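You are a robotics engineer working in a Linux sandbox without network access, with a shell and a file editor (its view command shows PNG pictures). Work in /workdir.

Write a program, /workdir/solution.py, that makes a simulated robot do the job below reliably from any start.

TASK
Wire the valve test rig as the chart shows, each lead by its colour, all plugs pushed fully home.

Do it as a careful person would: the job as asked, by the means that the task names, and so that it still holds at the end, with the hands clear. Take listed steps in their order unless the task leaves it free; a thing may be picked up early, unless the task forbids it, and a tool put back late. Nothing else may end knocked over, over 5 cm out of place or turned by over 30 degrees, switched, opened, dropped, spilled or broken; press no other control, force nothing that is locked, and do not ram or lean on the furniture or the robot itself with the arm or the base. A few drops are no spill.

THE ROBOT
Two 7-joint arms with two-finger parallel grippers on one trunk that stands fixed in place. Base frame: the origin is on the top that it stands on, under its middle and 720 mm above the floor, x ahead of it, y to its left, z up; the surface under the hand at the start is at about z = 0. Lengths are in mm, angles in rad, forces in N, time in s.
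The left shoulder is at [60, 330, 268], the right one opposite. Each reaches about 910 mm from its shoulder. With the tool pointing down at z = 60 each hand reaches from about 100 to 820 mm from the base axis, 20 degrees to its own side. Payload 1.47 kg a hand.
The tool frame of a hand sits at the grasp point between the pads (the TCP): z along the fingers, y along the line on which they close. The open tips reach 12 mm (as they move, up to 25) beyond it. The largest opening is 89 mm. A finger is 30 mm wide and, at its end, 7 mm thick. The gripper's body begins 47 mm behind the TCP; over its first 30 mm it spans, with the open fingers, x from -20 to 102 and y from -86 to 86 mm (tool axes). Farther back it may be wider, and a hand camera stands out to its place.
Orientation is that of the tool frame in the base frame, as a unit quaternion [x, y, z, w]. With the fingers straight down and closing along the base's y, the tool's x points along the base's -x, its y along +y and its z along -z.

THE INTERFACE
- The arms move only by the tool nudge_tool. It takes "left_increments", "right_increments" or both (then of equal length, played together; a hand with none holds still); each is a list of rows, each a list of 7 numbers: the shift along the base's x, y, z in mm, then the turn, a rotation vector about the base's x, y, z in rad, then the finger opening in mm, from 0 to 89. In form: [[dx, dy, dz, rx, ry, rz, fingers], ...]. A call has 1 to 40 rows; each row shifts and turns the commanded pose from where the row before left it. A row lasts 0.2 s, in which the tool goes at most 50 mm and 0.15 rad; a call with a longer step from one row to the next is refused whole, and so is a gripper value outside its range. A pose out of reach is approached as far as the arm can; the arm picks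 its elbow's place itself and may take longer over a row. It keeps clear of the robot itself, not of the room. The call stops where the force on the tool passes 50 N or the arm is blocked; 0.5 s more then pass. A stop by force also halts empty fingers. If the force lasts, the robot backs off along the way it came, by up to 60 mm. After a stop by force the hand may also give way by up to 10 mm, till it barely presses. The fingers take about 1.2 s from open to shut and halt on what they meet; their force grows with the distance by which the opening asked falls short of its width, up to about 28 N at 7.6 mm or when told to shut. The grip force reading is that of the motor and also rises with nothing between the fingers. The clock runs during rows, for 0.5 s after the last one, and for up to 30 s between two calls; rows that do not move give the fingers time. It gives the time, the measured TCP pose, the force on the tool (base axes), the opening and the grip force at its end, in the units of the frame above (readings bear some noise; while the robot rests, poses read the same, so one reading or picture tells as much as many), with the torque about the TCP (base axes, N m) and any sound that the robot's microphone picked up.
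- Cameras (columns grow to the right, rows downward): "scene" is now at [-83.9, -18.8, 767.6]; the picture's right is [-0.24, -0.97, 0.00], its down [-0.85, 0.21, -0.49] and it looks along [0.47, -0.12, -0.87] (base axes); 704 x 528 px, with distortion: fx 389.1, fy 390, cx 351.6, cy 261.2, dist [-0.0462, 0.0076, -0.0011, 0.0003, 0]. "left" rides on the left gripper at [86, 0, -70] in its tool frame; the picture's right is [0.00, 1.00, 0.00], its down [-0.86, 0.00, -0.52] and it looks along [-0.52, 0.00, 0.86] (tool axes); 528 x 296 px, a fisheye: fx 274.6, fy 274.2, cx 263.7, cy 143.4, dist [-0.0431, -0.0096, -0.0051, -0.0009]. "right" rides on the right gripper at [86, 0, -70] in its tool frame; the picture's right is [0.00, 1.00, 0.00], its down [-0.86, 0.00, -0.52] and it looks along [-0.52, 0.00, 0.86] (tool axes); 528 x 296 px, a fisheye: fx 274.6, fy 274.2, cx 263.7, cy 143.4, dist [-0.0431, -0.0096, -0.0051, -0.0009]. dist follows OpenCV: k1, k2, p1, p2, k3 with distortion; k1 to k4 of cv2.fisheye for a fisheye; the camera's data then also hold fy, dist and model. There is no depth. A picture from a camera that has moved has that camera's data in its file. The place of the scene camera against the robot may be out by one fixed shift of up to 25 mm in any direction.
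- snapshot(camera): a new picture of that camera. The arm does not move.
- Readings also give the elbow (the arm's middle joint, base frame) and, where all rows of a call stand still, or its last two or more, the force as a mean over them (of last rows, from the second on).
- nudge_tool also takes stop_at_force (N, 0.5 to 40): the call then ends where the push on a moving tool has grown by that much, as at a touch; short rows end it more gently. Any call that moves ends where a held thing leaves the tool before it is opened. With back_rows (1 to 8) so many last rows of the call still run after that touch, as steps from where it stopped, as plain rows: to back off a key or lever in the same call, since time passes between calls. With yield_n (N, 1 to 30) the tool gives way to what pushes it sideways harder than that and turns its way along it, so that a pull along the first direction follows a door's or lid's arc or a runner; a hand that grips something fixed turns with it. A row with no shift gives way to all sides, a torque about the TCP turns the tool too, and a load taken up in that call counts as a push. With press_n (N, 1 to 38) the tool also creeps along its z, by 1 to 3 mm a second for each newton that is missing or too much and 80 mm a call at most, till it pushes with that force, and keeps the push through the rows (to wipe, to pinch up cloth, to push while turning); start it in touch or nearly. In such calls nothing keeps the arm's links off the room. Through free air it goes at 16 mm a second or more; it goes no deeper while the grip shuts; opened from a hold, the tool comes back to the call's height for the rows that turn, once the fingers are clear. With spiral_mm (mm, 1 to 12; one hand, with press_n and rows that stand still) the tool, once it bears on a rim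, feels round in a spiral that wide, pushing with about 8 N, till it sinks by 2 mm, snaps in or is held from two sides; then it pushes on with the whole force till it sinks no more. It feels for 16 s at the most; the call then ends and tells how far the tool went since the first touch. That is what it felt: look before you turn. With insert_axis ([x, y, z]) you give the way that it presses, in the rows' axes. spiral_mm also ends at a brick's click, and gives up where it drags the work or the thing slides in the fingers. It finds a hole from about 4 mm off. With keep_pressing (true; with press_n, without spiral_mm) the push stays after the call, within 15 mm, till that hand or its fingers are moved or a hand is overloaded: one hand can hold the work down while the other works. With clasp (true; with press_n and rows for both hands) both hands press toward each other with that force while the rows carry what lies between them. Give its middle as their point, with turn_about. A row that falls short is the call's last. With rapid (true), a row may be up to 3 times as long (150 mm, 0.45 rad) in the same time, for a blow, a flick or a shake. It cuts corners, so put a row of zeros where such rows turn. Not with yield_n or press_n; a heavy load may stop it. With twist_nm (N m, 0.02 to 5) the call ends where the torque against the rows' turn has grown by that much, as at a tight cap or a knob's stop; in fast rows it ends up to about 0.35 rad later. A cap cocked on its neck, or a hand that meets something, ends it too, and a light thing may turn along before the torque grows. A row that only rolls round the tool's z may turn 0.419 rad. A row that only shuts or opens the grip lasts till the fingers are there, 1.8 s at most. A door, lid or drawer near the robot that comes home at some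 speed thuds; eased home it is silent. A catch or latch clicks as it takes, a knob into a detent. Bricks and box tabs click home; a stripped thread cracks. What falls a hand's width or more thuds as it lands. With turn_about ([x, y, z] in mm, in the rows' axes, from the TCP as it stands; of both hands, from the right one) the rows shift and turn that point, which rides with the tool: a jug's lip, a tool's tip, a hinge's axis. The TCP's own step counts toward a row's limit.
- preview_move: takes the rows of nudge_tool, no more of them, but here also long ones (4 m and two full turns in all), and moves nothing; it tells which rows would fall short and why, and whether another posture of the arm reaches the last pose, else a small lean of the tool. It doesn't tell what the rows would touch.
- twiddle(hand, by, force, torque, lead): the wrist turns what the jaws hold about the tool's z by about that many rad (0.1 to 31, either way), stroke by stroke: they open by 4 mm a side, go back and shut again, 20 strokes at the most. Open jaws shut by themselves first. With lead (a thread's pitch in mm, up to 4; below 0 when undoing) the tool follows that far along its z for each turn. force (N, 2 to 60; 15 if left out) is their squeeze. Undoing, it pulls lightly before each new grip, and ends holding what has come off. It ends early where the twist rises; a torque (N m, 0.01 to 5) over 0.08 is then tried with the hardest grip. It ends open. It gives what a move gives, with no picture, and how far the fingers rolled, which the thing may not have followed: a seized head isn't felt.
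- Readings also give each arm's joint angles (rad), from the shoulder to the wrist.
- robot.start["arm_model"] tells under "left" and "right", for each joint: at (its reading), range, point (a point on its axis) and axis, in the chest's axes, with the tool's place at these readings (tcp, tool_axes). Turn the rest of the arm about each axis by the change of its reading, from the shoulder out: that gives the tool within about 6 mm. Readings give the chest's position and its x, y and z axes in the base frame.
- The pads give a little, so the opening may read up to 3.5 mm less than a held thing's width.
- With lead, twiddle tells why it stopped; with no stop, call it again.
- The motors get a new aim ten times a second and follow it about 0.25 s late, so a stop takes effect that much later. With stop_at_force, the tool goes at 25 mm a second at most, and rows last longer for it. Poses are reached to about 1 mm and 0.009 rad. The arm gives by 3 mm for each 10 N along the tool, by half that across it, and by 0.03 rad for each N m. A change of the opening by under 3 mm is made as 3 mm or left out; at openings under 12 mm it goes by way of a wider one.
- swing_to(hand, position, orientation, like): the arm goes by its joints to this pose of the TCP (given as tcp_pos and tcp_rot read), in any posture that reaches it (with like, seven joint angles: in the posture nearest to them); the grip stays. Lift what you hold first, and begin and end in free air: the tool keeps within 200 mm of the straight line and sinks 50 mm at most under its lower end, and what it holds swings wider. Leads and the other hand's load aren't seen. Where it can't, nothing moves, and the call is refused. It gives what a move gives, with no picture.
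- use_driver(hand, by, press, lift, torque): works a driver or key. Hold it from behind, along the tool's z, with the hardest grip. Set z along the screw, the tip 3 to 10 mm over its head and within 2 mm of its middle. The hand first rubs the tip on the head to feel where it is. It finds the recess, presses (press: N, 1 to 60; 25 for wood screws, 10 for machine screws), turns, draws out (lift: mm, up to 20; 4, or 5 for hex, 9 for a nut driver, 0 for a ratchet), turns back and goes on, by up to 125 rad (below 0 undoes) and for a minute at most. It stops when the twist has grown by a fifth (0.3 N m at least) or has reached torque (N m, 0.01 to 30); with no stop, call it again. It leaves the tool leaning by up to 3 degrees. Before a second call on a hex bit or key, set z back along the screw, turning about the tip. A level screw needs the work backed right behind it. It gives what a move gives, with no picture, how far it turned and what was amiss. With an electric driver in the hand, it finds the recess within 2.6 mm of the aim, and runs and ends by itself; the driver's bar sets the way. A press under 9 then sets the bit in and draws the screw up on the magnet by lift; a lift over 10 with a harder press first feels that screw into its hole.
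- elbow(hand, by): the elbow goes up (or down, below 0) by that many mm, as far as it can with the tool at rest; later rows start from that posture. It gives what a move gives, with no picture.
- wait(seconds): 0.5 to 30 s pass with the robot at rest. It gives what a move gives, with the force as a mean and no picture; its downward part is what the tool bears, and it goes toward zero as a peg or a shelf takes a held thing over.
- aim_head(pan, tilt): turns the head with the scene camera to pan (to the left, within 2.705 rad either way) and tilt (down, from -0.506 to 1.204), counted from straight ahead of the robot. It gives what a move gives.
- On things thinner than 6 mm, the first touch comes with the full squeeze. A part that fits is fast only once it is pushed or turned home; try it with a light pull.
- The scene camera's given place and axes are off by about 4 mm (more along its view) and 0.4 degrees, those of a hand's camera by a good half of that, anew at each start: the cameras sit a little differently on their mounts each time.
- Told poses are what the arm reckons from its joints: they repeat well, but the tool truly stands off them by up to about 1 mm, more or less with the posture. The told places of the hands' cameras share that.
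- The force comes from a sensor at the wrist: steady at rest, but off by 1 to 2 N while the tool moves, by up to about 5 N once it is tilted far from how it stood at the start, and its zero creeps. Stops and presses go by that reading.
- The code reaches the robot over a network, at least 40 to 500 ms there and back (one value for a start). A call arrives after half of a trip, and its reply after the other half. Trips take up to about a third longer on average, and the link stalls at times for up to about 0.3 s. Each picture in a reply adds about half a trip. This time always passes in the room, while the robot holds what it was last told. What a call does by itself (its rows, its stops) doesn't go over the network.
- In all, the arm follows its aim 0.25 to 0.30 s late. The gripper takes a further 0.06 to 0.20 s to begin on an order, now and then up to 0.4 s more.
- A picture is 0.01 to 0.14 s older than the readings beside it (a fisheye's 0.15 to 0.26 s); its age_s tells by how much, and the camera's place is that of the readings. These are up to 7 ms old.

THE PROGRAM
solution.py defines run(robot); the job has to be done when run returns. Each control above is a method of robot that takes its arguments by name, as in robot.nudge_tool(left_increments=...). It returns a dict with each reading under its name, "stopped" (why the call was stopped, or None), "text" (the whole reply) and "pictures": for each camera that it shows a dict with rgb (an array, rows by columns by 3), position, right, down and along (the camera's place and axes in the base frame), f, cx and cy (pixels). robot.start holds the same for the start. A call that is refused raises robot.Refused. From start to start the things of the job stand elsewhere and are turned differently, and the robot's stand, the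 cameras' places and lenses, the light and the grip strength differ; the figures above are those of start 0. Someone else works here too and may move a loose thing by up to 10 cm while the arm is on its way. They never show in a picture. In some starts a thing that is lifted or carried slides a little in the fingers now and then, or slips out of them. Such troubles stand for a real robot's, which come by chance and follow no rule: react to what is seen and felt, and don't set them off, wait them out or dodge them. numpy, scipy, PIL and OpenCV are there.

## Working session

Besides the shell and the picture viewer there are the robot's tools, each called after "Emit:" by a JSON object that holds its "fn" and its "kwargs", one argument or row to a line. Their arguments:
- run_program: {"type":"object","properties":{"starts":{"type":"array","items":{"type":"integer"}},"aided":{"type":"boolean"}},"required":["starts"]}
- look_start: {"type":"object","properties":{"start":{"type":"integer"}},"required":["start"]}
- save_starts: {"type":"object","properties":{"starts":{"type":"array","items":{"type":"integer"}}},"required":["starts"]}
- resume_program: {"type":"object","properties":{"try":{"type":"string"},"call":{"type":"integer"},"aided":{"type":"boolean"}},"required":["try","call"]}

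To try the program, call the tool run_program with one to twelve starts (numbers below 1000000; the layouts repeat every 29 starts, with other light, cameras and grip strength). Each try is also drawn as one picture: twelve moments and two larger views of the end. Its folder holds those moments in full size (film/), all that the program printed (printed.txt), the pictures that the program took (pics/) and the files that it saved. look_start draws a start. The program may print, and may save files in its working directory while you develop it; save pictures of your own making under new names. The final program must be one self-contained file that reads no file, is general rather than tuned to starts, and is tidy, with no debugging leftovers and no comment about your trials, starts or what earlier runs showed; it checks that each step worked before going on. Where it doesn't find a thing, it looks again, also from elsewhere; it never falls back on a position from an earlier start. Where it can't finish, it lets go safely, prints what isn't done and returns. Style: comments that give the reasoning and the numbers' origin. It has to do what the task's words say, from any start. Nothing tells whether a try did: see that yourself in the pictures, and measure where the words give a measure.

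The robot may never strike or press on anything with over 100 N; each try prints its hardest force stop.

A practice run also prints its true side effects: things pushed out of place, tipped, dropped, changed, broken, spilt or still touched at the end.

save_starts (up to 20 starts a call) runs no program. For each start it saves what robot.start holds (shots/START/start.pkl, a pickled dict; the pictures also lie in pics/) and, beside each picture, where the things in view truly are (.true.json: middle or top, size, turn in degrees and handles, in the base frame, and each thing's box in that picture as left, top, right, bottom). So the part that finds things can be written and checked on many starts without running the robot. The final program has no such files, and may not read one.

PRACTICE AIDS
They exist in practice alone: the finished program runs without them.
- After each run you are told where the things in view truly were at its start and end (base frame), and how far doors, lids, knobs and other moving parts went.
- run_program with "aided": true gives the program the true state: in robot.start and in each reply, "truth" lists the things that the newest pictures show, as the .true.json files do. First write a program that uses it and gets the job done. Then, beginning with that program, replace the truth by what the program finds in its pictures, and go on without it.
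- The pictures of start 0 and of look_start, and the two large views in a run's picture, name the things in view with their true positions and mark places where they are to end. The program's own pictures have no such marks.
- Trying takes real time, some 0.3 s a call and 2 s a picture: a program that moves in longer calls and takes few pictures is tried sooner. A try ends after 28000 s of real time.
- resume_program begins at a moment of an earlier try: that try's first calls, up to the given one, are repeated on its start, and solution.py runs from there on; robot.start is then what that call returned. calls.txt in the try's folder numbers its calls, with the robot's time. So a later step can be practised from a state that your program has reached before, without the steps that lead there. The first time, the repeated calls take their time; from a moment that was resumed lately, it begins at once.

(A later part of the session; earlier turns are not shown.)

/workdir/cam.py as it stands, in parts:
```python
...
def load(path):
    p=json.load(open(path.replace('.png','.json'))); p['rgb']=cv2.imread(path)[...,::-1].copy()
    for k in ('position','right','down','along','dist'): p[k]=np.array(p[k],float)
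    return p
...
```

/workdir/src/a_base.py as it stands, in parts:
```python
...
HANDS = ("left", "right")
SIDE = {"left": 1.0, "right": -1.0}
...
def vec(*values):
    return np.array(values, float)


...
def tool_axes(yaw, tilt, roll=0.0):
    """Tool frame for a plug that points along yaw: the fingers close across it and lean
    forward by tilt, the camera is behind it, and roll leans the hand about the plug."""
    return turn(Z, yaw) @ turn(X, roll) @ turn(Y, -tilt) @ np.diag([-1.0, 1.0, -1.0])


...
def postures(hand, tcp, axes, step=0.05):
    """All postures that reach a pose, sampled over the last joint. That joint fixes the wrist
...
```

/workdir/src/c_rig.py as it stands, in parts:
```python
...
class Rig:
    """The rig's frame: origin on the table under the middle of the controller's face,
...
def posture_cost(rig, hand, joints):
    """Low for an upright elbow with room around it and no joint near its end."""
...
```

```bash
cd /workdir && cat runs/010_start0/log.txt | sed 's/ M \[[^]]*\]//'
```

```text
[0 0 0] [ 365.6 -116.    58.4] F [0.4, -0.4, -0.2] w [-4. -1. -4.] 15.8   
[0.  0.4 1.8] [ 365.3 -115.9   60.3] F [0.4, -0.1, 0.2] w [-4. -1. -4.] 15.8   
[('black plug', [385.0, -116.0, 41.0]), ('red plug', [408.0, 45.0, 39.0]), ('teal plug', [411.0, 177.0, 40.0])]
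[10  0  0] [ 373.3 -115.3   59.8] F [0.5, 0.3, 0.2] w [-4. -1. -2.] 15.8  d): the force on the tool changed by as mu 
[('black plug', [392.0, -115.0, 40.0]), ('red plug', [408.0, 45.0, 39.0]), ('teal plug', [411.0, 177.0, 40.0])]
[2.  0.1 0.1] [ 374.5 -115.4   59.8] F [-0.9, 0.9, -1.3] w [-4.  1. -2.] 15.8   
[ 2.   0.3 -0.4] [ 376.7 -115.3   59.9] F [0.4, 0.2, -0.7] w [-4. -1. -4.] 15.8   
[ 2.   0.1 -0.2] [ 379.  -115.2   59.4] F [-0.2, 0.0, -0.3] w [-4. -1. -4.] 15.8   
[ 2.   0.  -0.1] [ 379.8 -114.9   59.6] F [-3.1, -0.5, 0.9] w [-6. -1. -3.] 15.8   
[ 2.  -0.2  0.3] [ 380.7 -115.1   59.6] F [-5.7, -0.4, 2.2] w [-6. -1. -3.] 15.8   
[ 2.  -0.1  0.7] [ 381.2 -115.2   59.5] F [-7.9, -0.3, 1.4] w [-6.  3.  1.] 15.8   
[ 2.  -0.1  0.4] [ 381.9 -115.2   59.7] F [-10.2, -0.4, 2.3] w [-6.  5. -1.] 15.8   
[ 2.  -0.1  0.7] [ 385.6 -115.3   60. ] F [-5.9, 0.3, 0.0] w [-6.  7. -1.] 15.8   
[2.  0.1 0. ] [ 387.1 -115.4   59.9] F [-6.3, 0.5, -0.4] w [-6.  7. -1.] 15.8   
[ 2.   0.2 -0.1] [ 387.8 -115.    60. ] F [-10.3, 0.3, 1.4] w [-6.  9. -1.] 15.8   
[2.  0.1 0.4] [ 388.2 -115.    60. ] F [-12.8, 0.1, 2.6] w [-8.  9.  1.] 15.8   
[2.  0.  0.8] [ 388.5 -115.5   60.3] F [-15.9, -0.2, 2.7] w [-11.  13.   5.] 15.8   
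[ 2.  -0.1  0.8] [ 388.9 -115.6   60.4] F [-18.3, 0.2, 3.3] w [-13.  15.   7.] 15.8   
[2.  0.1 1. ] [ 389.7 -115.5   60.6] F [-21.7, 0.7, 3.3] w [-13.  21.   9.] 15.8   
[2.  0.2 1. ] [ 389.9 -115.3   60.7] F [-23.6, -0.4, 2.5] w [-17.  23.   6.] 15.8   
[ 2.  -0.1  0.8] [ 390.2 -115.4   60.8] F [-27.1, 1.9, 1.5] w [-15.  25.   8.] 15.8   
[2.  0.6 0.4] [ 395.9 -115.3   60.5] F [-18.7, 0.8, -1.6] w [-15.  25.   6.] 15.8   
[ 2.   0.2 -0.5] [ 398.1 -115.4   60.5] F [-18.5, 0.9, -1.8] w [-15.  25.   6.] 15.8   
[ 2.   0.3 -0.5] [ 400.3 -115.1   60.4] F [-18.7, 0.2, 0.4] w [-15.  23.   5.] 15.8 snap  
[('black plug', [419.0, -115.0, 40.0]), ('red plug', [408.0, 45.0, 39.0]), ('teal plug', [411.0, 177.0, 40.0])]
[2.  0.1 0.1] [ 400.3 -115.    60.4] F [-23.6, -1.5, 1.3] w [-16.  23.   2.] 15.8   
[ 2.  -0.4  0.4] [ 400.4 -115.1   60.4] F [-27.5, -0.1, 2.7] w [-17.  25.   6.] 15.8   
[ 2.  -0.   0.8] [ 400.6 -115.1   60.4] F [-30.4, 0.2, 2.1] w [-19.  31.   6.] 15.8   
[2.  0.1 0.6] [ 400.8 -115.1   60.4] F [-33.9, 0.2, 4.0] w [-21.  37.   8.] 15.8   
[2.  0.1 1.2] [ 401.  -115.2   60.3] F [-35.2, 0.6, 3.0] w [-21.  39.   8.] 15.8   
[2.  0.2 0.9] [ 401.5 -115.1   60.2] F [-38.2, -1.0, 3.0] w [-25.  47.   5.] 15.8   
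[ 2.  -0.3  0.9] [ 404.4 -115.1   60.5] F [-36.7, 0.6, 0.8] w [-23.  49.   4.] 15.8   
[2.  0.2 0.2] [ 404.4 -115.1   60.6] F [-40.2, -1.0, 2.3] w [-24.  51.   3.] 15.8   
[ 2.  -0.3  0.7] [ 404.4 -115.1   60.6] F [-42.2, 1.6, 1.8] w [-25.  53.   5.] 15.8   
[('black plug', [419.0, -116.0, 40.0]), ('red plug', [408.0, 45.0, 39.0]), ('teal plug', [411.0, 177.0, 40.0])]
```

```bash
cd /workdir && cat > src/x_exp2.py <<'EOF'

np.set_printoptions(precision=2,suppress=True,linewidth=200)
LOG=open('log.txt','w')
def log(*a): print(*a,file=LOG,flush=True)
def run(robot):
    h=HAND
    def err(r): return Rotation.from_matrix(Rotation.from_quat(r[h+'_tcp_rot']).as_matrix()@tool_axes(0,np.radians(12)).T).as_rotvec()
    def rep(tag,r):
        log(tag,r['time'],np.array(r[h+'_tcp_pos']),'F',r[h+'_force'],'w',(err(r)*1000).round(0),r[h+'_opening'],r.get('heard',''),(r['stopped'] or '')[28:70],r.get('the %s tool went since the first touch'%h,''))
        return r
    def step(d,op=0,hold=2,n=1,w=(0,0,0),**kw):
        return rep(str(np.round(d,1)),robot.nudge_tool(**{h+'_increments':[[float(v)/n for v in list(d)+list(w)]+[op]]*n+[[0]*6+[op]]*hold},**kw))
    def truth(): log([ (t['name'],t['centre']) for t in robot.snapshot(camera=h).get('truth',[]) if 'teal plug' in t['name'] and t['centre'][2]>25])
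    r=step((0,0,0))
    p=np.array(r[h+'_tcp_pos'])
    r=step(np.round((0,AIM[0]-p[1],AIM[1]-p[2]),1).tolist()); truth()
    r=step((10,0,0),n=20,hold=0,stop_at_force=2); truth()
    r=step((0,0,0),n=3,hold=0,press_n=8,spiral_mm=4,insert_axis=[1,0,0]); truth()
    r=step((0,0,0))
    for k in range(N):
        F=np.array(r[h+'_force'])
        r=step((2,.3*F[1],.3*F[2]),w=-.6*err(r))
        if abs(r[h+'_force'][0])>36 or r.get('heard'): break
    truth()
    r=step((-8,0,0)); r=step((-2,0,0)); r=step((-2,0,0)); r=step((-2,0,0)); r=step((-2,0,0))
    r=step((0,0,0),op=22); r=step((0,0,30),op=22); truth()
HAND='left'; AIM=(176.9,61.4); N=30
EOF
cat src/a_base.py src/b_cam.py src/c_rig.py src/x_exp2.py > solution.py
```

```text
(no output)
```

Emit:
{"fn": "resume_program", "kwargs": {
  "try": "007_start0",
  "call": 154,
  "aided": true
}}

```text
start 0: the program ran to its end; ended at 206 s after 25 calls; force stops 2, the hardest at 68 N; side effects: none; picture: runs/011_start0/film.png
truly, at the start (base frame, mm): black lead middle [288.0, -375.0, 3.0]; black plug middle [298.0, -186.0, 8.0], turned 7.0 degrees; black plug middle [277.0, -563.0, 8.0], turned 39.0 degrees; black lead middle [202.0, 99.0, 3.0]; black plug middle [197.0, -89.0, 8.0], turned 163.0 degrees; black plug middle [203.0, 288.0, 8.0], turned 171.0 degrees; red lead middle [375.0, 128.0, 3.0]; red plug middle [364.0, -50.0, 7.0], turned 171.0 degrees; red plug middle [384.0, 306.0, 7.0], turned 162.0 degrees; red lead middle [164.0, -257.0, 3.0]; red plug middle [160.0, -78.0, 7.0], turned 56.0 degrees; red plug middle [166.0, -435.0, 7.0], turned 41.0 degrees; teal lead middle [291.0, 119.0, 3.0]; teal plug middle [268.0, -60.0, 7.0], turned 11.0 degrees; teal plug middle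 [313.0, 298.0, 7.0], turned 167.0 degrees; yellow lead middle [363.0, -415.0, 3.0]
truly, at the end (base frame, mm): black lead middle [288.0, -375.0, 3.0]; black plug middle [298.0, -186.0, 8.0], turned 7.0 degrees; black plug middle [277.0, -563.0, 8.0], turned 39.0 degrees; black lead middle [202.0, 99.0, 3.0]; black plug middle [197.0, -89.0, 8.0], turned 162.0 degrees; black plug middle [203.0, 288.0, 8.0], turned 169.0 degrees; red lead middle [303.0, 6.0, 12.0]; red plug middle [377.0, -60.0, 7.0], turned -78.0 degrees; red plug middle [408.0, 45.0, 39.0], turned -7.0 degrees; red lead middle [164.0, -257.0, 3.0]; red plug middle [160.0, -78.0, 7.0], turned 56.0 degrees; red plug middle [166.0, -435.0, 7.0], turned 41.0 degrees; teal lead middle [322.0, 70.0, 23.0]; teal plug middle [370.0, -87.0, 8.0], turned -102.0 degrees; teal plug middle [411.0, 177.0, 40.0], turned 95.0 degrees; yellow lead middle [363.0, -415.0, 3.0]
```

```bash
cd /workdir && cat runs/011_start0/log.txt
```

```text
[0 0 0] 172.0 [380.7 178.5  58.8] F [-0.3, 0.1, 0.0] w [ 4. -1.  0.] 13.9   
[ 0.  -1.6  2.6] 173.3 [380.4 176.8  61.6] F [0.0, 0.1, -0.3] w [ 4. -1.  0.] 13.9   
[('teal plug', [394.0, 177.0, 41.0])]
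[10  0  0] 176.8 [386.3 177.1  60.9] F [-0.6, 0.5, -0.1] w [ 4. -1.  0.] 13.9  ): the force on the tool changed by as muc 
[('teal plug', [399.0, 177.0, 40.0])]
[0 0 0] 183.9 [392.7 177.   61.5] F [-1.0, -0.2, -0.2] w [ 42.  13. -20.] 13.9  : it sank and bears again, or is held from [4.5, 0.0, 0.5]
[('teal plug', [405.0, 178.0, 40.0])]
[0 0 0] 185.4 [392.7 177.1  61.5] F [-0.4, -0.1, 0.3] w [ 42.  13. -20.] 13.9   
[ 2.  -0.   0.1] 186.6 [392.5 177.1  61.1] F [-4.3, -0.3, 2.0] w [ 21.   3. -10.] 13.9   
[ 2.  -0.1  0.6] 187.9 [392.7 177.3  61.3] F [-7.6, -0.3, 2.6] w [ 7. 11. -5.] 13.9   
[ 2.  -0.1  0.8] 189.2 [392.6 177.3  61.2] F [-10.5, -1.3, 1.7] w [ 2.  7. -4.] 13.9   
[ 2.  -0.4  0.5] 190.4 [393.  177.2  61.2] F [-14.1, 0.3, 3.8] w [ 4.  9. -2.] 13.9   
[2.  0.1 1.1] 191.7 [393.4 177.2  61.1] F [-16.4, -0.4, 1.5] w [4. 9. 2.] 13.9   
[ 2.  -0.1  0.4] 192.9 [393.8 177.3  60.9] F [-19.3, 0.1, 3.2] w [ 2.  5. -4.] 13.9   
[2. 0. 1.] 194.2 [394.3 177.3  60.9] F [-21.6, -0.6, 2.4] w [ 4.  9. -4.] 13.9   
[ 2.  -0.2  0.7] 195.5 [398.4 177.3  61.3] F [-17.1, -0.8, -1.0] w [-6.  1. -1.] 13.9 snap  
[('teal plug', [411.0, 177.0, 40.0])]
[-8  0  0] 196.9 [398.  177.3  61.8] F [-2.9, -0.3, -8.8] w [-10. -13.   3.] 13.9   
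[-2  0  0] 198.2 [398.1 177.   61.8] F [-1.3, 1.8, -13.4] w [-11. -15.   5.] 13.9   
[-2  0  0] 199.5 [397.6 177.1  62.6] F [2.0, 2.7, -14.2] w [-11. -23.   9.] 13.9   
[-2  0  0] 200.7 [397.5 177.   63.6] F [4.8, 3.5, -13.7] w [ -9. -27.   9.] 13.9   
[-2  0  0] 202.0 [397.2 176.9  64.1] F [6.3, 4.0, -13.3] w [-11. -31.  11.] 13.9   
[0 0 0] 204.3 [397.3 176.8  64.1] F [0.0, 0.3, 0.0] w [-11. -33.  11.] 22.4   
[ 0  0 30] 205.7 [392.6 176.3  96.8] F [0.1, 0.3, 0.1] w [-14. -27.   3.] 22.4   
[('teal plug', [411.0, 177.0, 40.0])]
```

```bash
cd /workdir && cat t_cal.py && cat src/x_collect.py && python3 - <<'EOF'
import json,glob,collections
zs=collections.Counter()
for s in range(40):
    P={}
    for f in glob.glob(f'shots/{s}/pics/*.true.json'):
        T=json.load(open(f)); T=T if isinstance(T,list) else T.get('things',T)
        for t in T:
            if 'plug' in t['name']: P[tuple(t['centre'])]=t['name']
    for c,n in P.items(): zs[(n[:5],c[2])]+=1
print(sorted(zs.items()))
print(T[0])
EOF
```

```text
exec(open('src/a_base.py').read()); exec(open('src/b_cam.py').read())
import pickle,glob,json
np.set_printoptions(precision=2,suppress=True,linewidth=170)
def edges(G,half):
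    z1,y2,y3,z3,x4=G
    E=[((15,half+2,z1),(15,half+5.5,z1),(0,0,1),6),((15,half+y2,10),(15,half+y2,-1),(0,1,0),10),((15,half+y3,-8),(15,half+y3,-21),(0,1,0),10),
       ((11,half,z3),(-11,half,z3),(0,0,1),14),((x4,half,6),(x4,half,-15),(-1,0,0),14)]
    P=[];N=[];T=[];I=[]
    for s in (1,-1):
        m=vec(1,s,1)
        for i,(a,b,n,k) in enumerate(E):
            P.append(np.linspace(a,b,k)*m);N+= [np.array(n)*m]*k; T+=[unit(np.subtract(b,a)*m)]*k; I+=[i]*k
    return np.concatenate(P),np.array(N),np.array(T),np.array(I)
def toolpic(p,tcp,R):
    q=dict(p); q['position']=R.T@(np.array(p['position'])-tcp)
    for k in ('right','down','along'): q[k]=R.T@np.array(p[k])
    return q
def calib(p,gray,half,G):
    P,N,T,I=edges(G,half)
    v=View(p); u=v.project(P); t=unit(v.project(P+T*.1)-u); n=np.c_[t[:,1],-t[:,0]]
    n*=np.sign((n*(v.project(P+N*.1)-u)).sum(1))[:,None]
    L=np.log(gray+15)
    g=np.arange(-9,9.1,.75); best=[]
    for dz in np.arange(-9,9.1,1.5):
        u=View(p,vec(0,0,dz,0,0,0)).project(P)
        sh=np.stack(np.meshgrid(np.arange(-20,21.),np.arange(-20,21.)),-1).reshape(-1,1,2)
        s=np.minimum(sample(L,u+sh+2*n)-sample(L,u+sh-2*n),.7).mean(1)-sample(L,u+sh-2*n).mean(1)
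        best.append((s.max(),dz,sh[s.argmax(),0]))
    _,dz,sh=max(best,key=lambda b:b[0])
    m=vec(-sh[0]*.4,-sh[1]*.4,dz,0,0,0); u=View(p,vec(0,0,dz,0,0,0)).project(P)+sh
    for it in range(3):
        o=np.arange(-4,4.01,.25); prof=sample(gray,u[:,None]+o[:,None]*n[:,None])
        lo=prof[:,:5].mean(1);hi=prof[:,-5:].mean(1)
        fr=np.clip((prof-lo[:,None])/np.maximum(hi-lo,1)[:,None],-.1,1.1)
        off=4.125-fr.sum(1)*.25; w=(hi-lo>25)*1.
        tgt=u+off[:,None]*n
        f=lambda m:np.r_[w*((View(p,m).project(P)-tgt)*n).sum(1)/.5,m[:3]/3,m[3:]/.004]
        m=optimize.least_squares(f,m,loss='soft_l1',x_scale=[1,1,1,.01,.01,.01]).x
        u=View(p,m).project(P)
    r=f(m)[:-6]*.5
    return m,np.array([np.median(r[(I==i)&(w>0)]) if ((I==i)&(w>0)).any() else np.nan for i in range(5)]),np.median(abs(r[w>0])),w.mean()
if __name__=='__main__':
    D=[]
    for s in range(40):
        d=pickle.load(open(f'shots/{s}/start.pkl','rb'))
        for h in HANDS:
            p=toolpic(d['pictures'][h],np.array(d[h+'_tcp_pos']),Rotation.from_quat(d[h+'_tcp_rot']).as_matrix())
            D.append((p,p['rgb'][...,1].astype('f4'),d[h+'_opening']/2))
    print('told',np.mean([p['position'] for p,_,_ in D],0),np.std([p['position'] for p,_,_ in D],0),np.mean([p['position'] for p,_,_ in D[::2]],0))
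    G=vec(12,7,8,11,-15)
    for it in range(4):
        R=[calib(*d,G) for d in D]
        M=np.array([r[0] for r in R]); res=np.nanmedian([r[1] for r in R],0)
        print(G,'mean',M.mean(0)*[1,1,1,1e3,1e3,1e3],'sd',M.std(0)*[1,1,1,1e3,1e3,1e3],'res',res,np.median([r[2] for r in R]),np.max([r[2] for r in R]),np.min([r[3] for r in R]))
        G=G-res*vec(.55,.4,.4,.8,-.9)
    print(M[:6]*[1,1,1,1e3,1e3,1e3])

import time
def run(robot):
    t0=time.time()
    st={'r':robot.start}
    def swing(h,p,R):
        r=st['r']; q0=np.array(r[h+'_joint angles'])
        Q=postures(h,np.array(p,float),R); E,W,_,_=forward(h,Q)
        c=(abs(E[:,1]-shoulder(h)[1])/100)**2+np.maximum(abs(Q[:,6])-2.5,0)*3+(Q[:,6]>0.8)*20+(abs(Q[:,4])>1.6)*20+(abs(Q[:,0])>1.7)*20+(abs(Q[:,2])>1.7)*20+(E[:,2]<450)*20
        q=Q[c.argmin()]
        try:
            r=robot.swing_to(hand=h,position=[float(v) for v in p],orientation=Rotation.from_matrix(R).as_quat().tolist(),like=q.tolist()); st['r']=r
            print('swing',h,np.round(p),q.round(2),'->',r[h+'_tcp_pos'],r['stopped'],r['time'],r[h+'_joint angles'],r[h+'_elbow'],round(time.time()-t0,1))
        except robot.Refused as e: print('refused',h,p,e)
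    d=np.radians
    for h in HANDS: swing(h,[270,270*SIDE[h],450],tool_axes(d(20)*SIDE[h],d(-10)))
    st['r']=robot.aim_head(pan=0.0,tilt=1.15)
    p=robot.snapshot(camera='scene')['pictures']['scene']
    for h in HANDS: robot.snapshot(camera=h)
    # rough rig centre: the controller's pale top
    i,j=np.meshgrid(np.arange(300),np.arange(100))
    P=np.stack([560-2.*j,300-2.5*i,100+0*i],-1)-p['position']
    u=(P@p['right'])/(P@p['along'])*p['f']+p['cx']; v=(P@p['down'])/(P@p['along'])*p['fy']+p['cy']
    im=cv2.remap(p['rgb'],u.astype('f4'),v.astype('f4'),1).astype('f4')
    g=im[...,0]; e=abs(cv2.Sobel(g,-1,1,0))-abs(cv2.Sobel(g,-1,0,1))
    e=cv2.blur(e,(85,30)); jj,ii=np.unravel_index(e.argmax(),e.shape)
    yc=300-2.5*ii; xp=560-2*jj-50; print('rig',xp,yc)
    for h in HANDS:
        s=SIDE[h]
        for y in (330,110):
            swing(h,[xp-125,yc+s*y,230],tool_axes(0,d(-20)))
            robot.snapshot(camera=h)
        swing(h,[xp-190,yc+s*60,150],tool_axes(0,d(-15)))
        robot.snapshot(camera=h)
        for y,x,z in ((0,75,75),(110,75,75),(225,75,75),(150,110,130)):
            swing(h,[xp-x,yc+s*y,z],tool_axes(0,d(15)))
            robot.snapshot(camera=h)
        swing(h,[270,270*s,450],tool_axes(d(20)*s,d(-10)))
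[(('black', 8.0), 160), (('red p', 7.0), 160), (('teal ', 7.0), 80)]
{'name': 'black lead', 'centre': [271.0, -510.0, 3.0], 'corners': [[239.0, -357.0, 8.0], [301.0, -664.0, 8.0], [301.0, -664.0, 8.0], [239.0, -357.0, 8.0]], 'top_z': 8.0, 'box': [-2, -37, 68, 31]}
```

```bash
cd /workdir && python3 - <<'EOF'
import pickle,numpy as np
np.set_printoptions(precision=1,suppress=True,linewidth=200)
for s in range(29):
    d=pickle.load(open(f'shots/{s}/start.pkl','rb'))
    print(s,*[f"{np.array(d[h+'_tcp_pos']).round()} {np.array(d[h+'_joint angles'])}" for h in ('left','right')], d['left_tcp_rot'] if s<3 else '')
EOF
```

```text
0 [387.  57. 321.] [ 0.6 -0.2  0.1  2.   0.   1.4 -2.5] [ 372. -275.  342.] [ 1.3 -0.8 -0.7  2.2 -0.5  1.6 -2.4] [0.0, 1.0, 0.0, 0.0]
1 [430. 172. 296.] [ 1.4 -0.4 -0.9  2.1 -0.3  1.3 -2.4] [ 359. -156.  355.] [ 1.1 -0.5 -0.4  2.1 -0.2  1.5 -2.4] [-0.001, 1.0, 0.0, 0.0]
2 [492.  90. 385.] [ 0.1  0.1  0.4  1.5 -0.   1.6 -2.6] [ 376. -355.  316.] [-0.9 -0.7  0.6  2.3  0.4  1.5  2.7] [0.0, 1.0, 0.001, 0.0]
3 [388.  58. 314.] [ 0.6 -0.2  0.1  2.   0.   1.3 -2.5] [ 358. -293.  388.] [ 1.3 -0.9 -0.6  2.1 -0.5  1.8 -2.4] 
4 [382. 260. 322.] [ 0.7 -0.6 -0.4  2.2 -0.2  1.4 -2.7] [462. -12. 362.] [ 0.4  0.1  0.2  1.5 -0.   1.5 -2.4] 
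5 [362. 149. 331.] [ 1.1 -0.5 -0.4  2.2 -0.2  1.4 -2.4] [ 371. -125.  321.] [ 1.  -0.4 -0.3  2.1 -0.1  1.4 -2.4] 
6 [357. 161. 341.] [ 1.1 -0.5 -0.4  2.2 -0.2  1.5 -2.4] [ 366. -140.  362.] [ 1.  -0.4 -0.4  2.  -0.1  1.5 -2.4] 
7 [320.  28. 367.] [ 0.6 -0.3  0.2  1.9  0.1  1.5 -2.3] [ 469. -410.  326.] [-1.  -0.3  0.7  2.   0.2  1.4  2.8] 
8 [375. 112. 369.] [ 0.9 -0.3 -0.2  2.  -0.1  1.5 -2.5] [ 347. -182.  381.] [ 1.1 -0.6 -0.4  2.1 -0.2  1.6 -2.4] 
9 [337. 508. 396.] [-0.9 -0.5  0.3  2.   0.1  1.6  2.4] [390.  41. 290.] [ 0.8  0.1  0.1  1.8 -0.   1.3 -2.3] 
10 [390.  40. 287.] [ 0.6 -0.1  0.1  2.   0.   1.3 -2.4] [ 226. -695.  300.] [-1.3 -0.3  0.1  2.1  0.   1.3  2. ] 
11 [391. 248. 304.] [ 1.3 -0.7 -0.8  2.2 -0.5  1.5 -2.4] [319. -33. 366.] [ 0.8 -0.3  0.1  1.9  0.   1.5 -2.3] 
12 [377. 105. 352.] [ 0.9 -0.3 -0.2  2.  -0.1  1.4 -2.5] [ 340. -196.  358.] [ 1.1 -0.6 -0.4  2.2 -0.3  1.6 -2.4] 
13 [386.  70. 376.] [ 1.1 -0.2 -0.3  1.8 -0.1  1.5 -2.4] [ 342. -192.  394.] [ 1.1 -0.6 -0.4  2.  -0.2  1.7 -2.4] 
14 [385.  74. 293.] [ 0.7 -0.2 -0.   2.1 -0.   1.3 -2.5] [ 374. -273.  353.] [ 1.3 -0.8 -0.7  2.1 -0.5  1.7 -2.4] 
15 [384.  76. 296.] [ 0.7 -0.2 -0.   2.1 -0.   1.3 -2.5] [ 333. -206.  384.] [ 1.1 -0.7 -0.4  2.1 -0.3  1.7 -2.4] 
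16 [389.  47. 288.] [ 0.6 -0.2  0.1  2.   0.   1.3 -2.4] [ 372. -276.  345.] [ 1.3 -0.8 -0.7  2.2 -0.5  1.6 -2.4] 
17 [344. 188. 364.] [ 0.9 -0.6 -0.3  2.1 -0.2  1.5 -2.5] [ 359. -156.  372.] [ 1.1 -0.5 -0.4  2.  -0.2  1.5 -2.4] 
18 [381.  90. 393.] [ 0.8 -0.2 -0.2  1.8 -0.   1.6 -2.5] [ 408. -219.  309.] [ 1.4 -0.6 -0.8  2.2 -0.4  1.4 -2.4] 
19 [387. -55. 293.] [ 0.7  0.1  0.2  1.7 -0.   1.3 -2.3] [ 406. -512.  307.] [-1.2 -0.4  0.6  2.1  0.2  1.3  2.5] 
20 [363. 148. 344.] [ 1.1 -0.5 -0.4  2.1 -0.2  1.5 -2.4] [ 353. -171.  379.] [ 1.1 -0.5 -0.4  2.  -0.2  1.6 -2.4] 
21 [340. 193. 362.] [ 0.9 -0.6 -0.3  2.2 -0.2  1.6 -2.5] [ 364. -144.  324.] [ 1.1 -0.5 -0.4  2.2 -0.2  1.4 -2.4] 
22 [327. 216. 364.] [ 0.9 -0.7 -0.3  2.2 -0.2  1.6 -2.5] [ 360. -153.  363.] [ 1.1 -0.5 -0.4  2.1 -0.2  1.5 -2.4] 
23 [389. -44. 315.] [ 0.8  0.1  0.1  1.7 -0.   1.4 -2.3] [ 381. -374.  291.] [-0.9 -0.7  0.6  2.3  0.3  1.4  2.7] 
24 [363. 148. 359.] [ 1.2 -0.5 -0.5  2.1 -0.2  1.5 -2.4] [ 357. -162.  380.] [ 1.1 -0.5 -0.4  2.  -0.2  1.6 -2.4] 
25 [383.  82. 310.] [ 0.7 -0.2 -0.1  2.1 -0.   1.3 -2.5] [ 349. -178.  392.] [ 1.1 -0.6 -0.4  2.  -0.2  1.6 -2.4] 
26 [424. 184. 295.] [ 0.7 -0.3 -0.3  2.1 -0.1  1.3 -2.7] [ 363. -148.  316.] [ 1.1 -0.5 -0.4  2.2 -0.2  1.4 -2.4] 
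27 [361. 151. 376.] [ 1.1 -0.5 -0.4  2.  -0.2  1.6 -2.4] [ 377. -105.  331.] [ 0.9 -0.3 -0.3  2.1 -0.1  1.4 -2.4] 
28 [391.   1. 393.] [ 0.7 -0.   0.1  1.6  0.   1.6 -2.4] [ 385. -379.  368.] [-1.  -0.6  0.5  2.1  0.3  1.6  2.7] 
```

```bash
cd /workdir && cat > src/x_collect.py <<'EOF'

import pickle
def run(robot):
    st={'r':robot.start}; d=np.radians; rig=Rig(380,100); out=[]
    def swing(h,p,R):
        p=np.array(p,float); Q=postures(h,p,R); c=posture_cost(Rig(450,-100),h,Q)+(Q[:,6]>0.8)*20
        try: st['r']=robot.swing_to(hand=h,position=p.tolist(),orientation=Rotation.from_matrix(R).as_quat().tolist(),like=Q[c.argmin()].tolist())
        except robot.Refused as e: print('refused',h,p,e)
        if st['r']['stopped']: print(st['r']['stopped'][:100])
    def snap(c,tag):
        s=robot.snapshot(camera=c); r=st['r']
        out.append(dict(tag=tag,cam=c,pic=s['pictures'][c],truth=s.get('truth'),r={k:v for k,v in r.items() if k.startswith(c)}))
    def still(op): st['r']=robot.nudge_tool(left_increments=[[0]*6+[op]]*2,right_increments=[[0]*6+[op]]*2)
    r=st['r']; rows={}
    for h in HANDS:
        p=np.array(r[h+'_tcp_pos']); dd=vec(min(p[0],280),p[1],420)-p; rows[h+'_increments']=[list(dd/8)+[0,0,0,89]]*8
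    st['r']=robot.nudge_tool(**rows)
    for h in sorted(HANDS,key=lambda h:SIDE[h]*r[h+'_tcp_pos'][1]): swing(h,[280,280*SIDE[h],450],tool_axes(d(20)*SIDE[h],d(-20)))
    st['r']=robot.aim_head(pan=0.0,tilt=1.15)
    for c in ('scene',)+HANDS: snap(c,'park')
    for h in HANDS: swing(h,[250,-65+160*SIDE[h],190],tool_axes(0,d(10)))
    still(26)
    for h in HANDS: snap(h,'panel')
    for h in HANDS: swing(h,[250,-65+160*SIDE[h],260],tool_axes(0,d(-25)))
    still(26)
    for h in HANDS: snap(h,'inner')
    for h in HANDS: swing(h,[300,-30+330*SIDE[h],260],tool_axes(d(50)*SIDE[h],d(-10)))
    still(26)
    for h in HANDS: snap(h,'outer')
    pickle.dump(out,open('views.pkl','wb'))
EOF
cat src/a_base.py src/b_cam.py src/c_rig.py src/x_collect.py > solution.py
```

```text
(no output)
```

Emit:
{"fn": "run_program", "kwargs": {
  "starts": [0,1,2,3,4,5,6,7,8,9],
  "aided": true
}}

```text
start 0: the program ran to its end; ended at 22 s after 22 calls; force stops 0; side effects: none; picture: runs/012_start0/film.png
truly, at the start (base frame, mm): black lead middle [288.0, -375.0, 3.0]; black plug middle [298.0, -186.0, 8.0], turned 7.0 degrees; black plug middle [277.0, -563.0, 8.0], turned 39.0 degrees; black lead middle [202.0, 99.0, 3.0]; black plug middle [197.0, -89.0, 8.0], turned 163.0 degrees; black plug middle [203.0, 288.0, 8.0], turned 171.0 degrees; red lead middle [375.0, 128.0, 3.0]; red plug middle [364.0, -50.0, 7.0], turned 171.0 degrees; red plug middle [384.0, 306.0, 7.0], turned 162.0 degrees; red lead middle [164.0, -257.0, 3.0]; red plug middle [160.0, -78.0, 7.0], turned 56.0 degrees; red plug middle [166.0, -435.0, 7.0], turned 41.0 degrees; teal lead middle [291.0, 119.0, 3.0]; teal plug middle [268.0, -60.0, 7.0], turned 11.0 degrees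; teal plug middle [313.0, 298.0, 7.0], turned 167.0 degrees; yellow lead middle [363.0, -415.0, 3.0]
truly, at the end (base frame, mm): black lead middle [288.0, -375.0, 3.0]; black plug middle [298.0, -186.0, 8.0], turned 7.0 degrees; black plug middle [277.0, -563.0, 8.0], turned 39.0 degrees; black lead middle [202.0, 99.0, 3.0]; black plug middle [197.0, -89.0, 8.0], turned 163.0 degrees; black plug middle [203.0, 288.0, 8.0], turned 171.0 degrees; red lead middle [375.0, 128.0, 3.0]; red plug middle [364.0, -50.0, 7.0], turned 171.0 degrees; red plug middle [384.0, 306.0, 7.0], turned 162.0 degrees; red lead middle [164.0, -257.0, 3.0]; red plug middle [160.0, -78.0, 7.0], turned 56.0 degrees; red plug middle [166.0, -435.0, 7.0], turned 41.0 degrees; teal lead middle [291.0, 119.0, 3.0]; teal plug middle [268.0, -60.0, 7.0], turned 11.0 degrees; teal plug middle [313.0, 298.0, 7.0], turned 167.0 degrees; yellow lead middle [363.0, -415.0, 3.0]
refused right [ 250. -225.  190.] it found no way there; nothing moved

start 1: the program ran to its end; ended at 24 s after 22 calls; force stops 0; side effects: none; picture: runs/012_start1/film.png
truly, at the start (base frame, mm): black lead middle [307.0, -315.0, 3.0]; black plug middle [305.0, -127.0, 8.0], turned 10.0 degrees; black plug middle [308.0, -504.0, 8.0], turned 43.0 degrees; black lead middle [137.0, 100.0, 3.0]; black plug middle [81.0, -80.0, 8.0], turned 147.0 degrees; black plug middle [190.0, 281.0, 8.0], turned 155.0 degrees; red lead middle [347.0, 198.0, 3.0]; red plug middle [332.0, 21.0, 7.0], turned 170.0 degrees; red plug middle [359.0, 376.0, 7.0], turned 160.0 degrees; red lead middle [210.0, -243.0, 3.0]; red plug middle [243.0, -68.0, 7.0], turned 44.0 degrees; red plug middle [176.0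, -418.0, 7.0], turned 30.0 degrees; teal lead middle [235.0, 209.0, 3.0]; teal plug middle [281.0, 34.0, 7.0], turned 33.0 degrees; teal plug middle [187.0, 383.0, 7.0], turned -170.0 degrees; yellow lead middle [394.0, -336.0, 3.0]
truly, at the end (base frame, mm): black lead middle [307.0, -315.0, 3.0]; black plug middle [305.0, -127.0, 8.0], turned 10.0 degrees; black plug middle [308.0, -504.0, 8.0], turned 43.0 degrees; black lead middle [137.0, 100.0, 3.0]; black plug middle [81.0, -80.0, 8.0], turned 147.0 degrees; black plug middle [190.0, 281.0, 8.0], turned 155.0 degrees; red lead middle [347.0, 198.0, 3.0]; red plug middle [332.0, 21.0, 7.0], turned 170.0 degrees; red plug middle [359.0, 376.0, 7.0], turned 160.0 degrees; red lead middle [210.0, -243.0, 3.0]; red plug middle [243.0, -68.0, 7.0], turned 44.0 degrees; red plug middle [176.0, -418.0, 7.0], turned 30.0 degrees; teal lead middle [235.0, 209.0, 3.0]; teal plug middle [281.0, 34.0, 7.0], turned 33.0 degrees; teal plug middle [187.0, 383.0, 7.0], turned -170.0 degrees; yellow lead middle [394.0, -336.0, 3.0]
refused right [ 250. -225.  190.] it found no way there; nothing moved

start 2: the program ran to its end; ended at 33 s after 22 calls; force stops 0; side effects: none; picture: runs/012_start2/film.png
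truly, at the start (base frame, mm): black lead middle [302.0, -408.0, 3.0]; black plug middle [300.0, -219.0, 8.0], turned 11.0 degrees; black plug middle [303.0, -596.0, 8.0], turned 43.0 degrees; black lead middle [165.0, -3.0, 3.0]; black plug middle [114.0, -185.0, 8.0], turned 149.0 degrees; black plug middle [213.0, 179.0, 8.0], turned 156.0 degrees; red lead middle [371.0, 82.0, 3.0]; red plug middle [359.0, -96.0, 7.0], turned 171.0 degrees; red plug middle [380.0, 260.0, 7.0], turned 161.0 degrees; red lead middle [224.0, -388.0, 3.0]; red plug middle [199.0, -211.0, 7.0], turned 63.0 degrees; red plug middle [248.0, -564.0, 7.0], turned 49.0 degrees; teal lead middle [277.0, 83.0, 3.0]; teal plug middle [289.0, -97.0, 7.0], turned 22.0 degrees; teal plug middle [264.0, 263.0, 7.0], turned 179.0 degrees; yellow lead middle [404.0, -437.0, 3.0]
truly, at the end (base frame, mm): black lead middle [302.0, -408.0, 3.0]; black plug middle [300.0, -219.0, 8.0], turned 11.0 degrees; black plug middle [303.0, -596.0, 8.0], turned 43.0 degrees; black lead middle [165.0, -3.0, 3.0]; black plug middle [114.0, -185.0, 8.0], turned 149.0 degrees; black plug middle [213.0, 179.0, 8.0], turned 156.0 degrees; red lead middle [371.0, 82.0, 3.0]; red plug middle [359.0, -96.0, 7.0], turned 171.0 degrees; red plug middle [380.0, 260.0, 7.0], turned 161.0 degrees; red lead middle [224.0, -388.0, 3.0]; red plug middle [199.0, -211.0, 7.0], turned 63.0 degrees; red plug middle [248.0, -564.0, 7.0], turned 49.0 degrees; teal lead middle [277.0, 83.0, 3.0]; teal plug middle [289.0, -97.0, 7.0], turned 22.0 degrees; teal plug middle [264.0, 263.0, 7.0], turned 179.0 degrees; yellow lead middle [404.0, -437.0, 3.0]
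refused right [ 250. -225.  190.] it found no way there; nothing moved

start 3: the program ran to its end; ended at 24 s after 22 calls; force stops 0; side effects: none; picture: runs/012_start3/film.png
truly, at the start (base frame, mm): black lead middle [172.0, -261.0, 3.0]; black plug middle [170.0, -72.0, 8.0], turned 11.0 degrees; black plug middle [173.0, -449.0, 8.0], turned 43.0 degrees; black lead middle [185.0, 112.0, 3.0]; black plug middle [208.0, -75.0, 8.0], turned 171.0 degrees; black plug middle [160.0, 299.0, 8.0], turned 179.0 degrees; red lead middle [363.0, 101.0, 3.0]; red plug middle [379.0, -76.0, 7.0], turned 180.0 degrees; red plug middle [345.0, 278.0, 7.0], turned 170.0 degrees; red lead middle [277.0, -347.0, 3.0]; red plug middle [300.0, -170.0, 7.0], turned 48.0 degrees; red plug middle [253.0, -523.0, 7.0], turned 33.0 degrees; teal lead middle [264.0, 118.0, 3.0]; teal plug middle [297.0, -60.0, 7.0], turned 29.0 degrees; teal plug middle [229.0, 295.0, 7.0], turned -175.0 degrees; yellow lead middle [369.0, -404.0, 3.0]
truly, at the end (base frame, mm): black lead middle [172.0, -261.0, 3.0]; black plug middle [170.0, -72.0, 8.0], turned 11.0 degrees; black plug middle [173.0, -449.0, 8.0], turned 43.0 degrees; black lead middle [185.0, 112.0, 3.0]; black plug middle [208.0, -75.0, 8.0], turned 171.0 degrees; black plug middle [160.0, 299.0, 8.0], turned 179.0 degrees; red lead middle [363.0, 101.0, 3.0]; red plug middle [379.0, -76.0, 7.0], turned 180.0 degrees; red plug middle [345.0, 278.0, 7.0], turned 170.0 degrees; red lead middle [277.0, -347.0, 3.0]; red plug middle [300.0, -170.0, 7.0], turned 48.0 degrees; red plug middle [253.0, -523.0, 7.0], turned 33.0 degrees; teal lead middle [264.0, 118.0, 3.0]; teal plug middle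 [297.0, -60.0, 7.0], turned 29.0 degrees; teal plug middle [229.0, 295.0, 7.0], turned -175.0 degrees; yellow lead middle [369.0, -404.0, 3.0]
refused right [ 250. -225.  190.] it found no way there; nothing moved

start 4: the program ran to its end; ended at 21 s after 22 calls; force stops 0; side effects: none; picture: runs/012_start4/film.png
truly, at the start (base frame, mm): black lead middle [305.0, -277.0, 3.0]; black plug middle [309.0, -88.0, 8.0], turned 7.0 degrees; black plug middle [299.0, -465.0, 8.0], turned 43.0 degrees; black lead middle [160.0, 193.0, 3.0]; black plug middle [108.0, 12.0, 8.0], turned 148.0 degrees; black plug middle [210.0, 375.0, 8.0], turned 156.0 degrees; red lead middle [355.0, 278.0, 3.0]; red plug middle [338.0, 101.0, 7.0], turned 169.0 degrees; red plug middle [369.0, 456.0, 7.0], turned 160.0 degrees; red lead middle [223.0, -210.0, 3.0]; red plug middle [267.0, -37.0, 7.0], turned 43.0 degrees; red plug middle [178.0, -382.0, 7.0], turned 26.0 degrees; teal lead middle [246.0, 218.0, 3.0]; teal plug middle [222.0, 38.0, 7.0], turned 11.0 degrees; teal plug middle [269.0, 396.0, 7.0], turned 167.0 degrees; yellow lead middle [313.0, -134.0, 3.0]
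truly, at the end (base frame, mm): black lead middle [305.0, -277.0, 3.0]; black plug middle [309.0, -88.0, 8.0], turned 7.0 degrees; black plug middle [299.0, -465.0, 8.0], turned 43.0 degrees; black lead middle [160.0, 193.0, 3.0]; black plug middle [108.0, 12.0, 8.0], turned 148.0 degrees; black plug middle [210.0, 375.0, 8.0], turned 156.0 degrees; red lead middle [355.0, 278.0, 3.0]; red plug middle [338.0, 101.0, 7.0], turned 169.0 degrees; red plug middle [369.0, 456.0, 7.0], turned 160.0 degrees; red lead middle [223.0, -210.0, 3.0]; red plug middle [267.0, -37.0, 7.0], turned 43.0 degrees; red plug middle [178.0, -382.0, 7.0], turned 26.0 degrees; teal lead middle [246.0, 218.0, 3.0]; teal plug middle [222.0, 38.0, 7.0], turned 11.0 degrees; teal plug middle [269.0, 396.0, 7.0], turned 167.0 degrees; yellow lead middle [313.0, -134.0, 3.0]
refused right [ 250. -225.  190.] it found no way there; nothing moved

start 5: the program ran to its end; ended at 20 s after 22 calls; force stops 0; side effects: none; picture: runs/012_start5/film.png
truly, at the start (base frame, mm): black lead middle [228.0, -205.0, 3.0]; black plug middle [167.0, -27.0, 8.0], turned 28.0 degrees; black plug middle [279.0, -387.0, 8.0], turned 167.0 degrees; black lead middle [254.0, 256.0, 4.0]; black plug middle [254.0, 68.0, 8.0], turned -16.0 degrees; black plug middle [252.0, 444.0, 8.0], turned -180.0 degrees; red lead middle [341.0, 167.0, 3.0]; red plug middle [334.0, -11.0, 7.0], turned 172.0 degrees; red plug middle [347.0, 345.0, 7.0], turned 163.0 degrees; red lead middle [303.0, -350.0, 4.0]; red plug middle [252.0, -180.0, 7.0], turned 18.0 degrees; red plug middle [344.0, -524.0, 7.0], turned -180.0 degrees; teal lead middle [267.0, 114.0, 4.0]; teal plug middle [264.0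, -67.0, 7.0], turned 179.0 degrees; teal plug middle [273.0, 294.0, 7.0], turned -18.0 degrees; yellow lead middle [319.0, -306.0, 3.0]
truly, at the end (base frame, mm): black lead middle [228.0, -205.0, 3.0]; black plug middle [167.0, -27.0, 8.0], turned 28.0 degrees; black plug middle [279.0, -387.0, 8.0], turned 167.0 degrees; black lead middle [254.0, 256.0, 4.0]; black plug middle [254.0, 68.0, 8.0], turned -16.0 degrees; black plug middle [252.0, 444.0, 8.0], turned -180.0 degrees; red lead middle [341.0, 167.0, 3.0]; red plug middle [334.0, -11.0, 7.0], turned 172.0 degrees; red plug middle [347.0, 345.0, 7.0], turned 163.0 degrees; red lead middle [303.0, -350.0, 4.0]; red plug middle [252.0, -180.0, 7.0], turned 18.0 degrees; red plug middle [344.0, -524.0, 7.0], turned -180.0 degrees; teal lead middle [267.0, 114.0, 4.0]; teal plug middle [264.0, -67.0, 7.0], turned 179.0 degrees; teal plug middle [273.0, 294.0, 7.0], turned -18.0 degrees; yellow lead middle [319.0, -306.0, 3.0]
refused right [ 250. -225.  190.] it found no way there; nothing moved

start 6: the program ran to its end; ended at 21 s after 22 calls; force stops 0; side effects: none; picture: runs/012_start6/film.png
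truly, at the start (base frame, mm): black lead middle [288.0, -317.0, 3.0]; black plug middle [293.0, -128.0, 8.0], turned 8.0 degrees; black plug middle [281.0, -505.0, 8.0], turned 40.0 degrees; black lead middle [182.0, 108.0, 3.0]; black plug middle [165.0, -79.0, 8.0], turned 159.0 degrees; black plug middle [198.0, 296.0, 8.0], turned 166.0 degrees; red lead middle [368.0, 184.0, 3.0]; red plug middle [359.0, 7.0, 7.0], turned 172.0 degrees; red plug middle [374.0, 363.0, 7.0], turned 162.0 degrees; red lead middle [138.0, -171.0, 3.0]; red plug middle [92.0, 1.0, 7.0], turned 70.0 degrees; red plug middle [183.0, -344.0, 7.0], turned 55.0 degrees; teal lead middle [290.0, 203.0, 3.0]; teal plug middle [303.0, 22.0, 7.0], turned 22.0 degrees; teal plug middle [275.0, 382.0, 7.0], turned 179.0 degrees; yellow lead middle [393.0, -308.0, 3.0]
truly, at the end (base frame, mm): black lead middle [288.0, -317.0, 3.0]; black plug middle [293.0, -128.0, 8.0], turned 8.0 degrees; black plug middle [281.0, -505.0, 8.0], turned 40.0 degrees; black lead middle [182.0, 108.0, 3.0]; black plug middle [165.0, -79.0, 8.0], turned 159.0 degrees; black plug middle [198.0, 296.0, 8.0], turned 166.0 degrees; red lead middle [368.0, 184.0, 3.0]; red plug middle [359.0, 7.0, 7.0], turned 172.0 degrees; red plug middle [374.0, 363.0, 7.0], turned 162.0 degrees; red lead middle [138.0, -171.0, 3.0]; red plug middle [92.0, 1.0, 7.0], turned 70.0 degrees; red plug middle [183.0, -344.0, 7.0], turned 55.0 degrees; teal lead middle [290.0, 203.0, 3.0]; teal plug middle [303.0, 22.0, 7.0], turned 22.0 degrees; teal plug middle [275.0, 382.0, 7.0], turned 179.0 degrees; yellow lead middle [393.0, -308.0, 3.0]
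refused right [ 250. -225.  190.] it found no way there; nothing moved

start 7: the program ran to its end; ended at 28 s after 22 calls; force stops 0; side effects: none; picture: runs/012_start7/film.png
truly, at the start (base frame, mm): black lead middle [247.0, -372.0, 3.0]; black plug middle [225.0, -184.0, 8.0], turned 16.0 degrees; black plug middle [268.0, -559.0, 8.0], turned 49.0 degrees; black lead middle [117.0, 74.0, 3.0]; black plug middle [99.0, -113.0, 8.0], turned 159.0 degrees; black plug middle [133.0, 262.0, 8.0], turned 166.0 degrees; red lead middle [327.0, 49.0, 3.0]; red plug middle [319.0, -129.0, 7.0], turned 172.0 degrees; red plug middle [333.0, 227.0, 7.0], turned 163.0 degrees; red lead middle [196.0, -249.0, 3.0]; red plug middle [213.0, -72.0, 7.0], turned 48.0 degrees; red plug middle [178.0, -427.0, 7.0], turned 35.0 degrees; teal lead middle [196.0, 24.0, 3.0]; teal plug middle [141.0, -148.0, 7.0], turned 0.0 degrees; teal plug middle [250.0, 197.0, 7.0], turned 157.0 degrees; yellow lead middle [286.0, -267.0, 3.0]
truly, at the end (base frame, mm): black lead middle [247.0, -372.0, 3.0]; black plug middle [225.0, -184.0, 8.0], turned 16.0 degrees; black plug middle [268.0, -559.0, 8.0], turned 49.0 degrees; black lead middle [117.0, 74.0, 3.0]; black plug middle [99.0, -113.0, 8.0], turned 159.0 degrees; black plug middle [133.0, 262.0, 8.0], turned 166.0 degrees; red lead middle [327.0, 49.0, 3.0]; red plug middle [319.0, -129.0, 7.0], turned 172.0 degrees; red plug middle [333.0, 227.0, 7.0], turned 163.0 degrees; red lead middle [196.0, -249.0, 3.0]; red plug middle [213.0, -72.0, 7.0], turned 48.0 degrees; red plug middle [178.0, -427.0, 7.0], turned 35.0 degrees; teal lead middle [196.0, 24.0, 3.0]; teal plug middle [141.0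, -148.0, 7.0], turned 0.0 degrees; teal plug middle [250.0, 197.0, 7.0], turned 157.0 degrees; yellow lead middle [286.0, -267.0, 3.0]
refused right [ 250. -225.  190.] it found no way there; nothing moved

start 8: the program ran to its end; ended at 20 s after 22 calls; force stops 0; side effects: none; picture: runs/012_start8/film.png
truly, at the start (base frame, mm): black lead middle [292.0, -414.0, 3.0]; black plug middle [278.0, -226.0, 8.0], turned 14.0 degrees; black plug middle [304.0, -602.0, 8.0], turned 46.0 degrees; black lead middle [226.0, 119.0, 3.0]; black plug middle [227.0, -69.0, 8.0], turned 165.0 degrees; black plug middle [223.0, 308.0, 8.0], turned 172.0 degrees; red lead middle [375.0, 151.0, 3.0]; red plug middle [354.0, -26.0, 7.0], turned 167.0 degrees; red plug middle [393.0, 329.0, 7.0], turned 158.0 degrees; red lead middle [200.0, -375.0, 3.0]; red plug middle [146.0, -205.0, 7.0], turned 73.0 degrees; red plug middle [253.0, -545.0, 7.0], turned 58.0 degrees; teal lead middle [333.0, 29.0, 3.0]; teal plug middle [281.0, -144.0, 7.0], turned 148.0 degrees; teal plug middle [383.0, 202.0, 7.0], turned -46.0 degrees; yellow lead middle [382.0, -375.0, 3.0]
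truly, at the end (base frame, mm): black lead middle [292.0, -414.0, 3.0]; black plug middle [278.0, -226.0, 8.0], turned 14.0 degrees; black plug middle [304.0, -602.0, 8.0], turned 46.0 degrees; black lead middle [226.0, 119.0, 3.0]; black plug middle [227.0, -69.0, 8.0], turned 165.0 degrees; black plug middle [223.0, 308.0, 8.0], turned 172.0 degrees; red lead middle [375.0, 151.0, 3.0]; red plug middle [354.0, -26.0, 7.0], turned 167.0 degrees; red plug middle [393.0, 329.0, 7.0], turned 158.0 degrees; red lead middle [200.0, -375.0, 3.0]; red plug middle [146.0, -205.0, 7.0], turned 73.0 degrees; red plug middle [253.0, -545.0, 7.0], turned 58.0 degrees; teal lead middle [333.0, 29.0, 3.0]; teal plug middle [281.0, -144.0, 7.0], turned 148.0 degrees; teal plug middle [383.0, 202.0, 7.0], turned -46.0 degrees; yellow lead middle [382.0, -375.0, 3.0]
refused right [ 250. -225.  190.] it found no way there; nothing moved

start 9: the program ran to its end; ended at 25 s after 22 calls; force stops 0; side effects: none; picture: runs/012_start9/film.png
truly, at the start (base frame, mm): black lead middle [252.0, -153.0, 3.0]; black plug middle [230.0, 34.0, 8.0], turned 16.0 degrees; black plug middle [272.0, -341.0, 8.0], turned 49.0 degrees; black lead middle [180.0, 377.0, 3.0]; black plug middle [174.0, 189.0, 8.0], turned 163.0 degrees; black plug middle [183.0, 566.0, 8.0], turned 170.0 degrees; red lead middle [352.0, 404.0, 3.0]; red plug middle [332.0, 228.0, 7.0], turned 168.0 degrees; red plug middle [370.0, 582.0, 7.0], turned 159.0 degrees; red lead middle [162.0, -80.0, 3.0]; red plug middle [144.0, 97.0, 7.0], turned 61.0 degrees; red plug middle [178.0, -258.0, 7.0], turned 46.0 degrees; teal lead middle [257.0, 334.0, 3.0]; teal plug middle [248.0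, 153.0, 7.0], turned 15.0 degrees; teal plug middle [264.0, 514.0, 7.0], turned 172.0 degrees; yellow lead middle [345.0, -128.0, 3.0]
truly, at the end (base frame, mm): black lead middle [252.0, -153.0, 3.0]; black plug middle [230.0, 34.0, 8.0], turned 16.0 degrees; black plug middle [272.0, -341.0, 8.0], turned 49.0 degrees; black lead middle [180.0, 377.0, 3.0]; black plug middle [174.0, 189.0, 8.0], turned 163.0 degrees; black plug middle [183.0, 566.0, 8.0], turned 170.0 degrees; red lead middle [352.0, 404.0, 3.0]; red plug middle [332.0, 228.0, 7.0], turned 168.0 degrees; red plug middle [370.0, 582.0, 7.0], turned 159.0 degrees; red lead middle [162.0, -80.0, 3.0]; red plug middle [144.0, 97.0, 7.0], turned 61.0 degrees; red plug middle [178.0, -258.0, 7.0], turned 46.0 degrees; teal lead middle [257.0, 334.0, 3.0]; teal plug middle [248.0, 153.0, 7.0], turned 15.0 degrees; teal plug middle [264.0, 514.0, 7.0], turned 172.0 degrees; yellow lead middle [345.0, -128.0, 3.0]
stopped (right hand): the arm was blocked (forearm on something outside); the commanded pose is now 
refused right [ 250. -225.  190.] it found no way there; nothing moved
stopped (right hand): the arm was blocked (forearm on something outside); the commanded pose is now
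```

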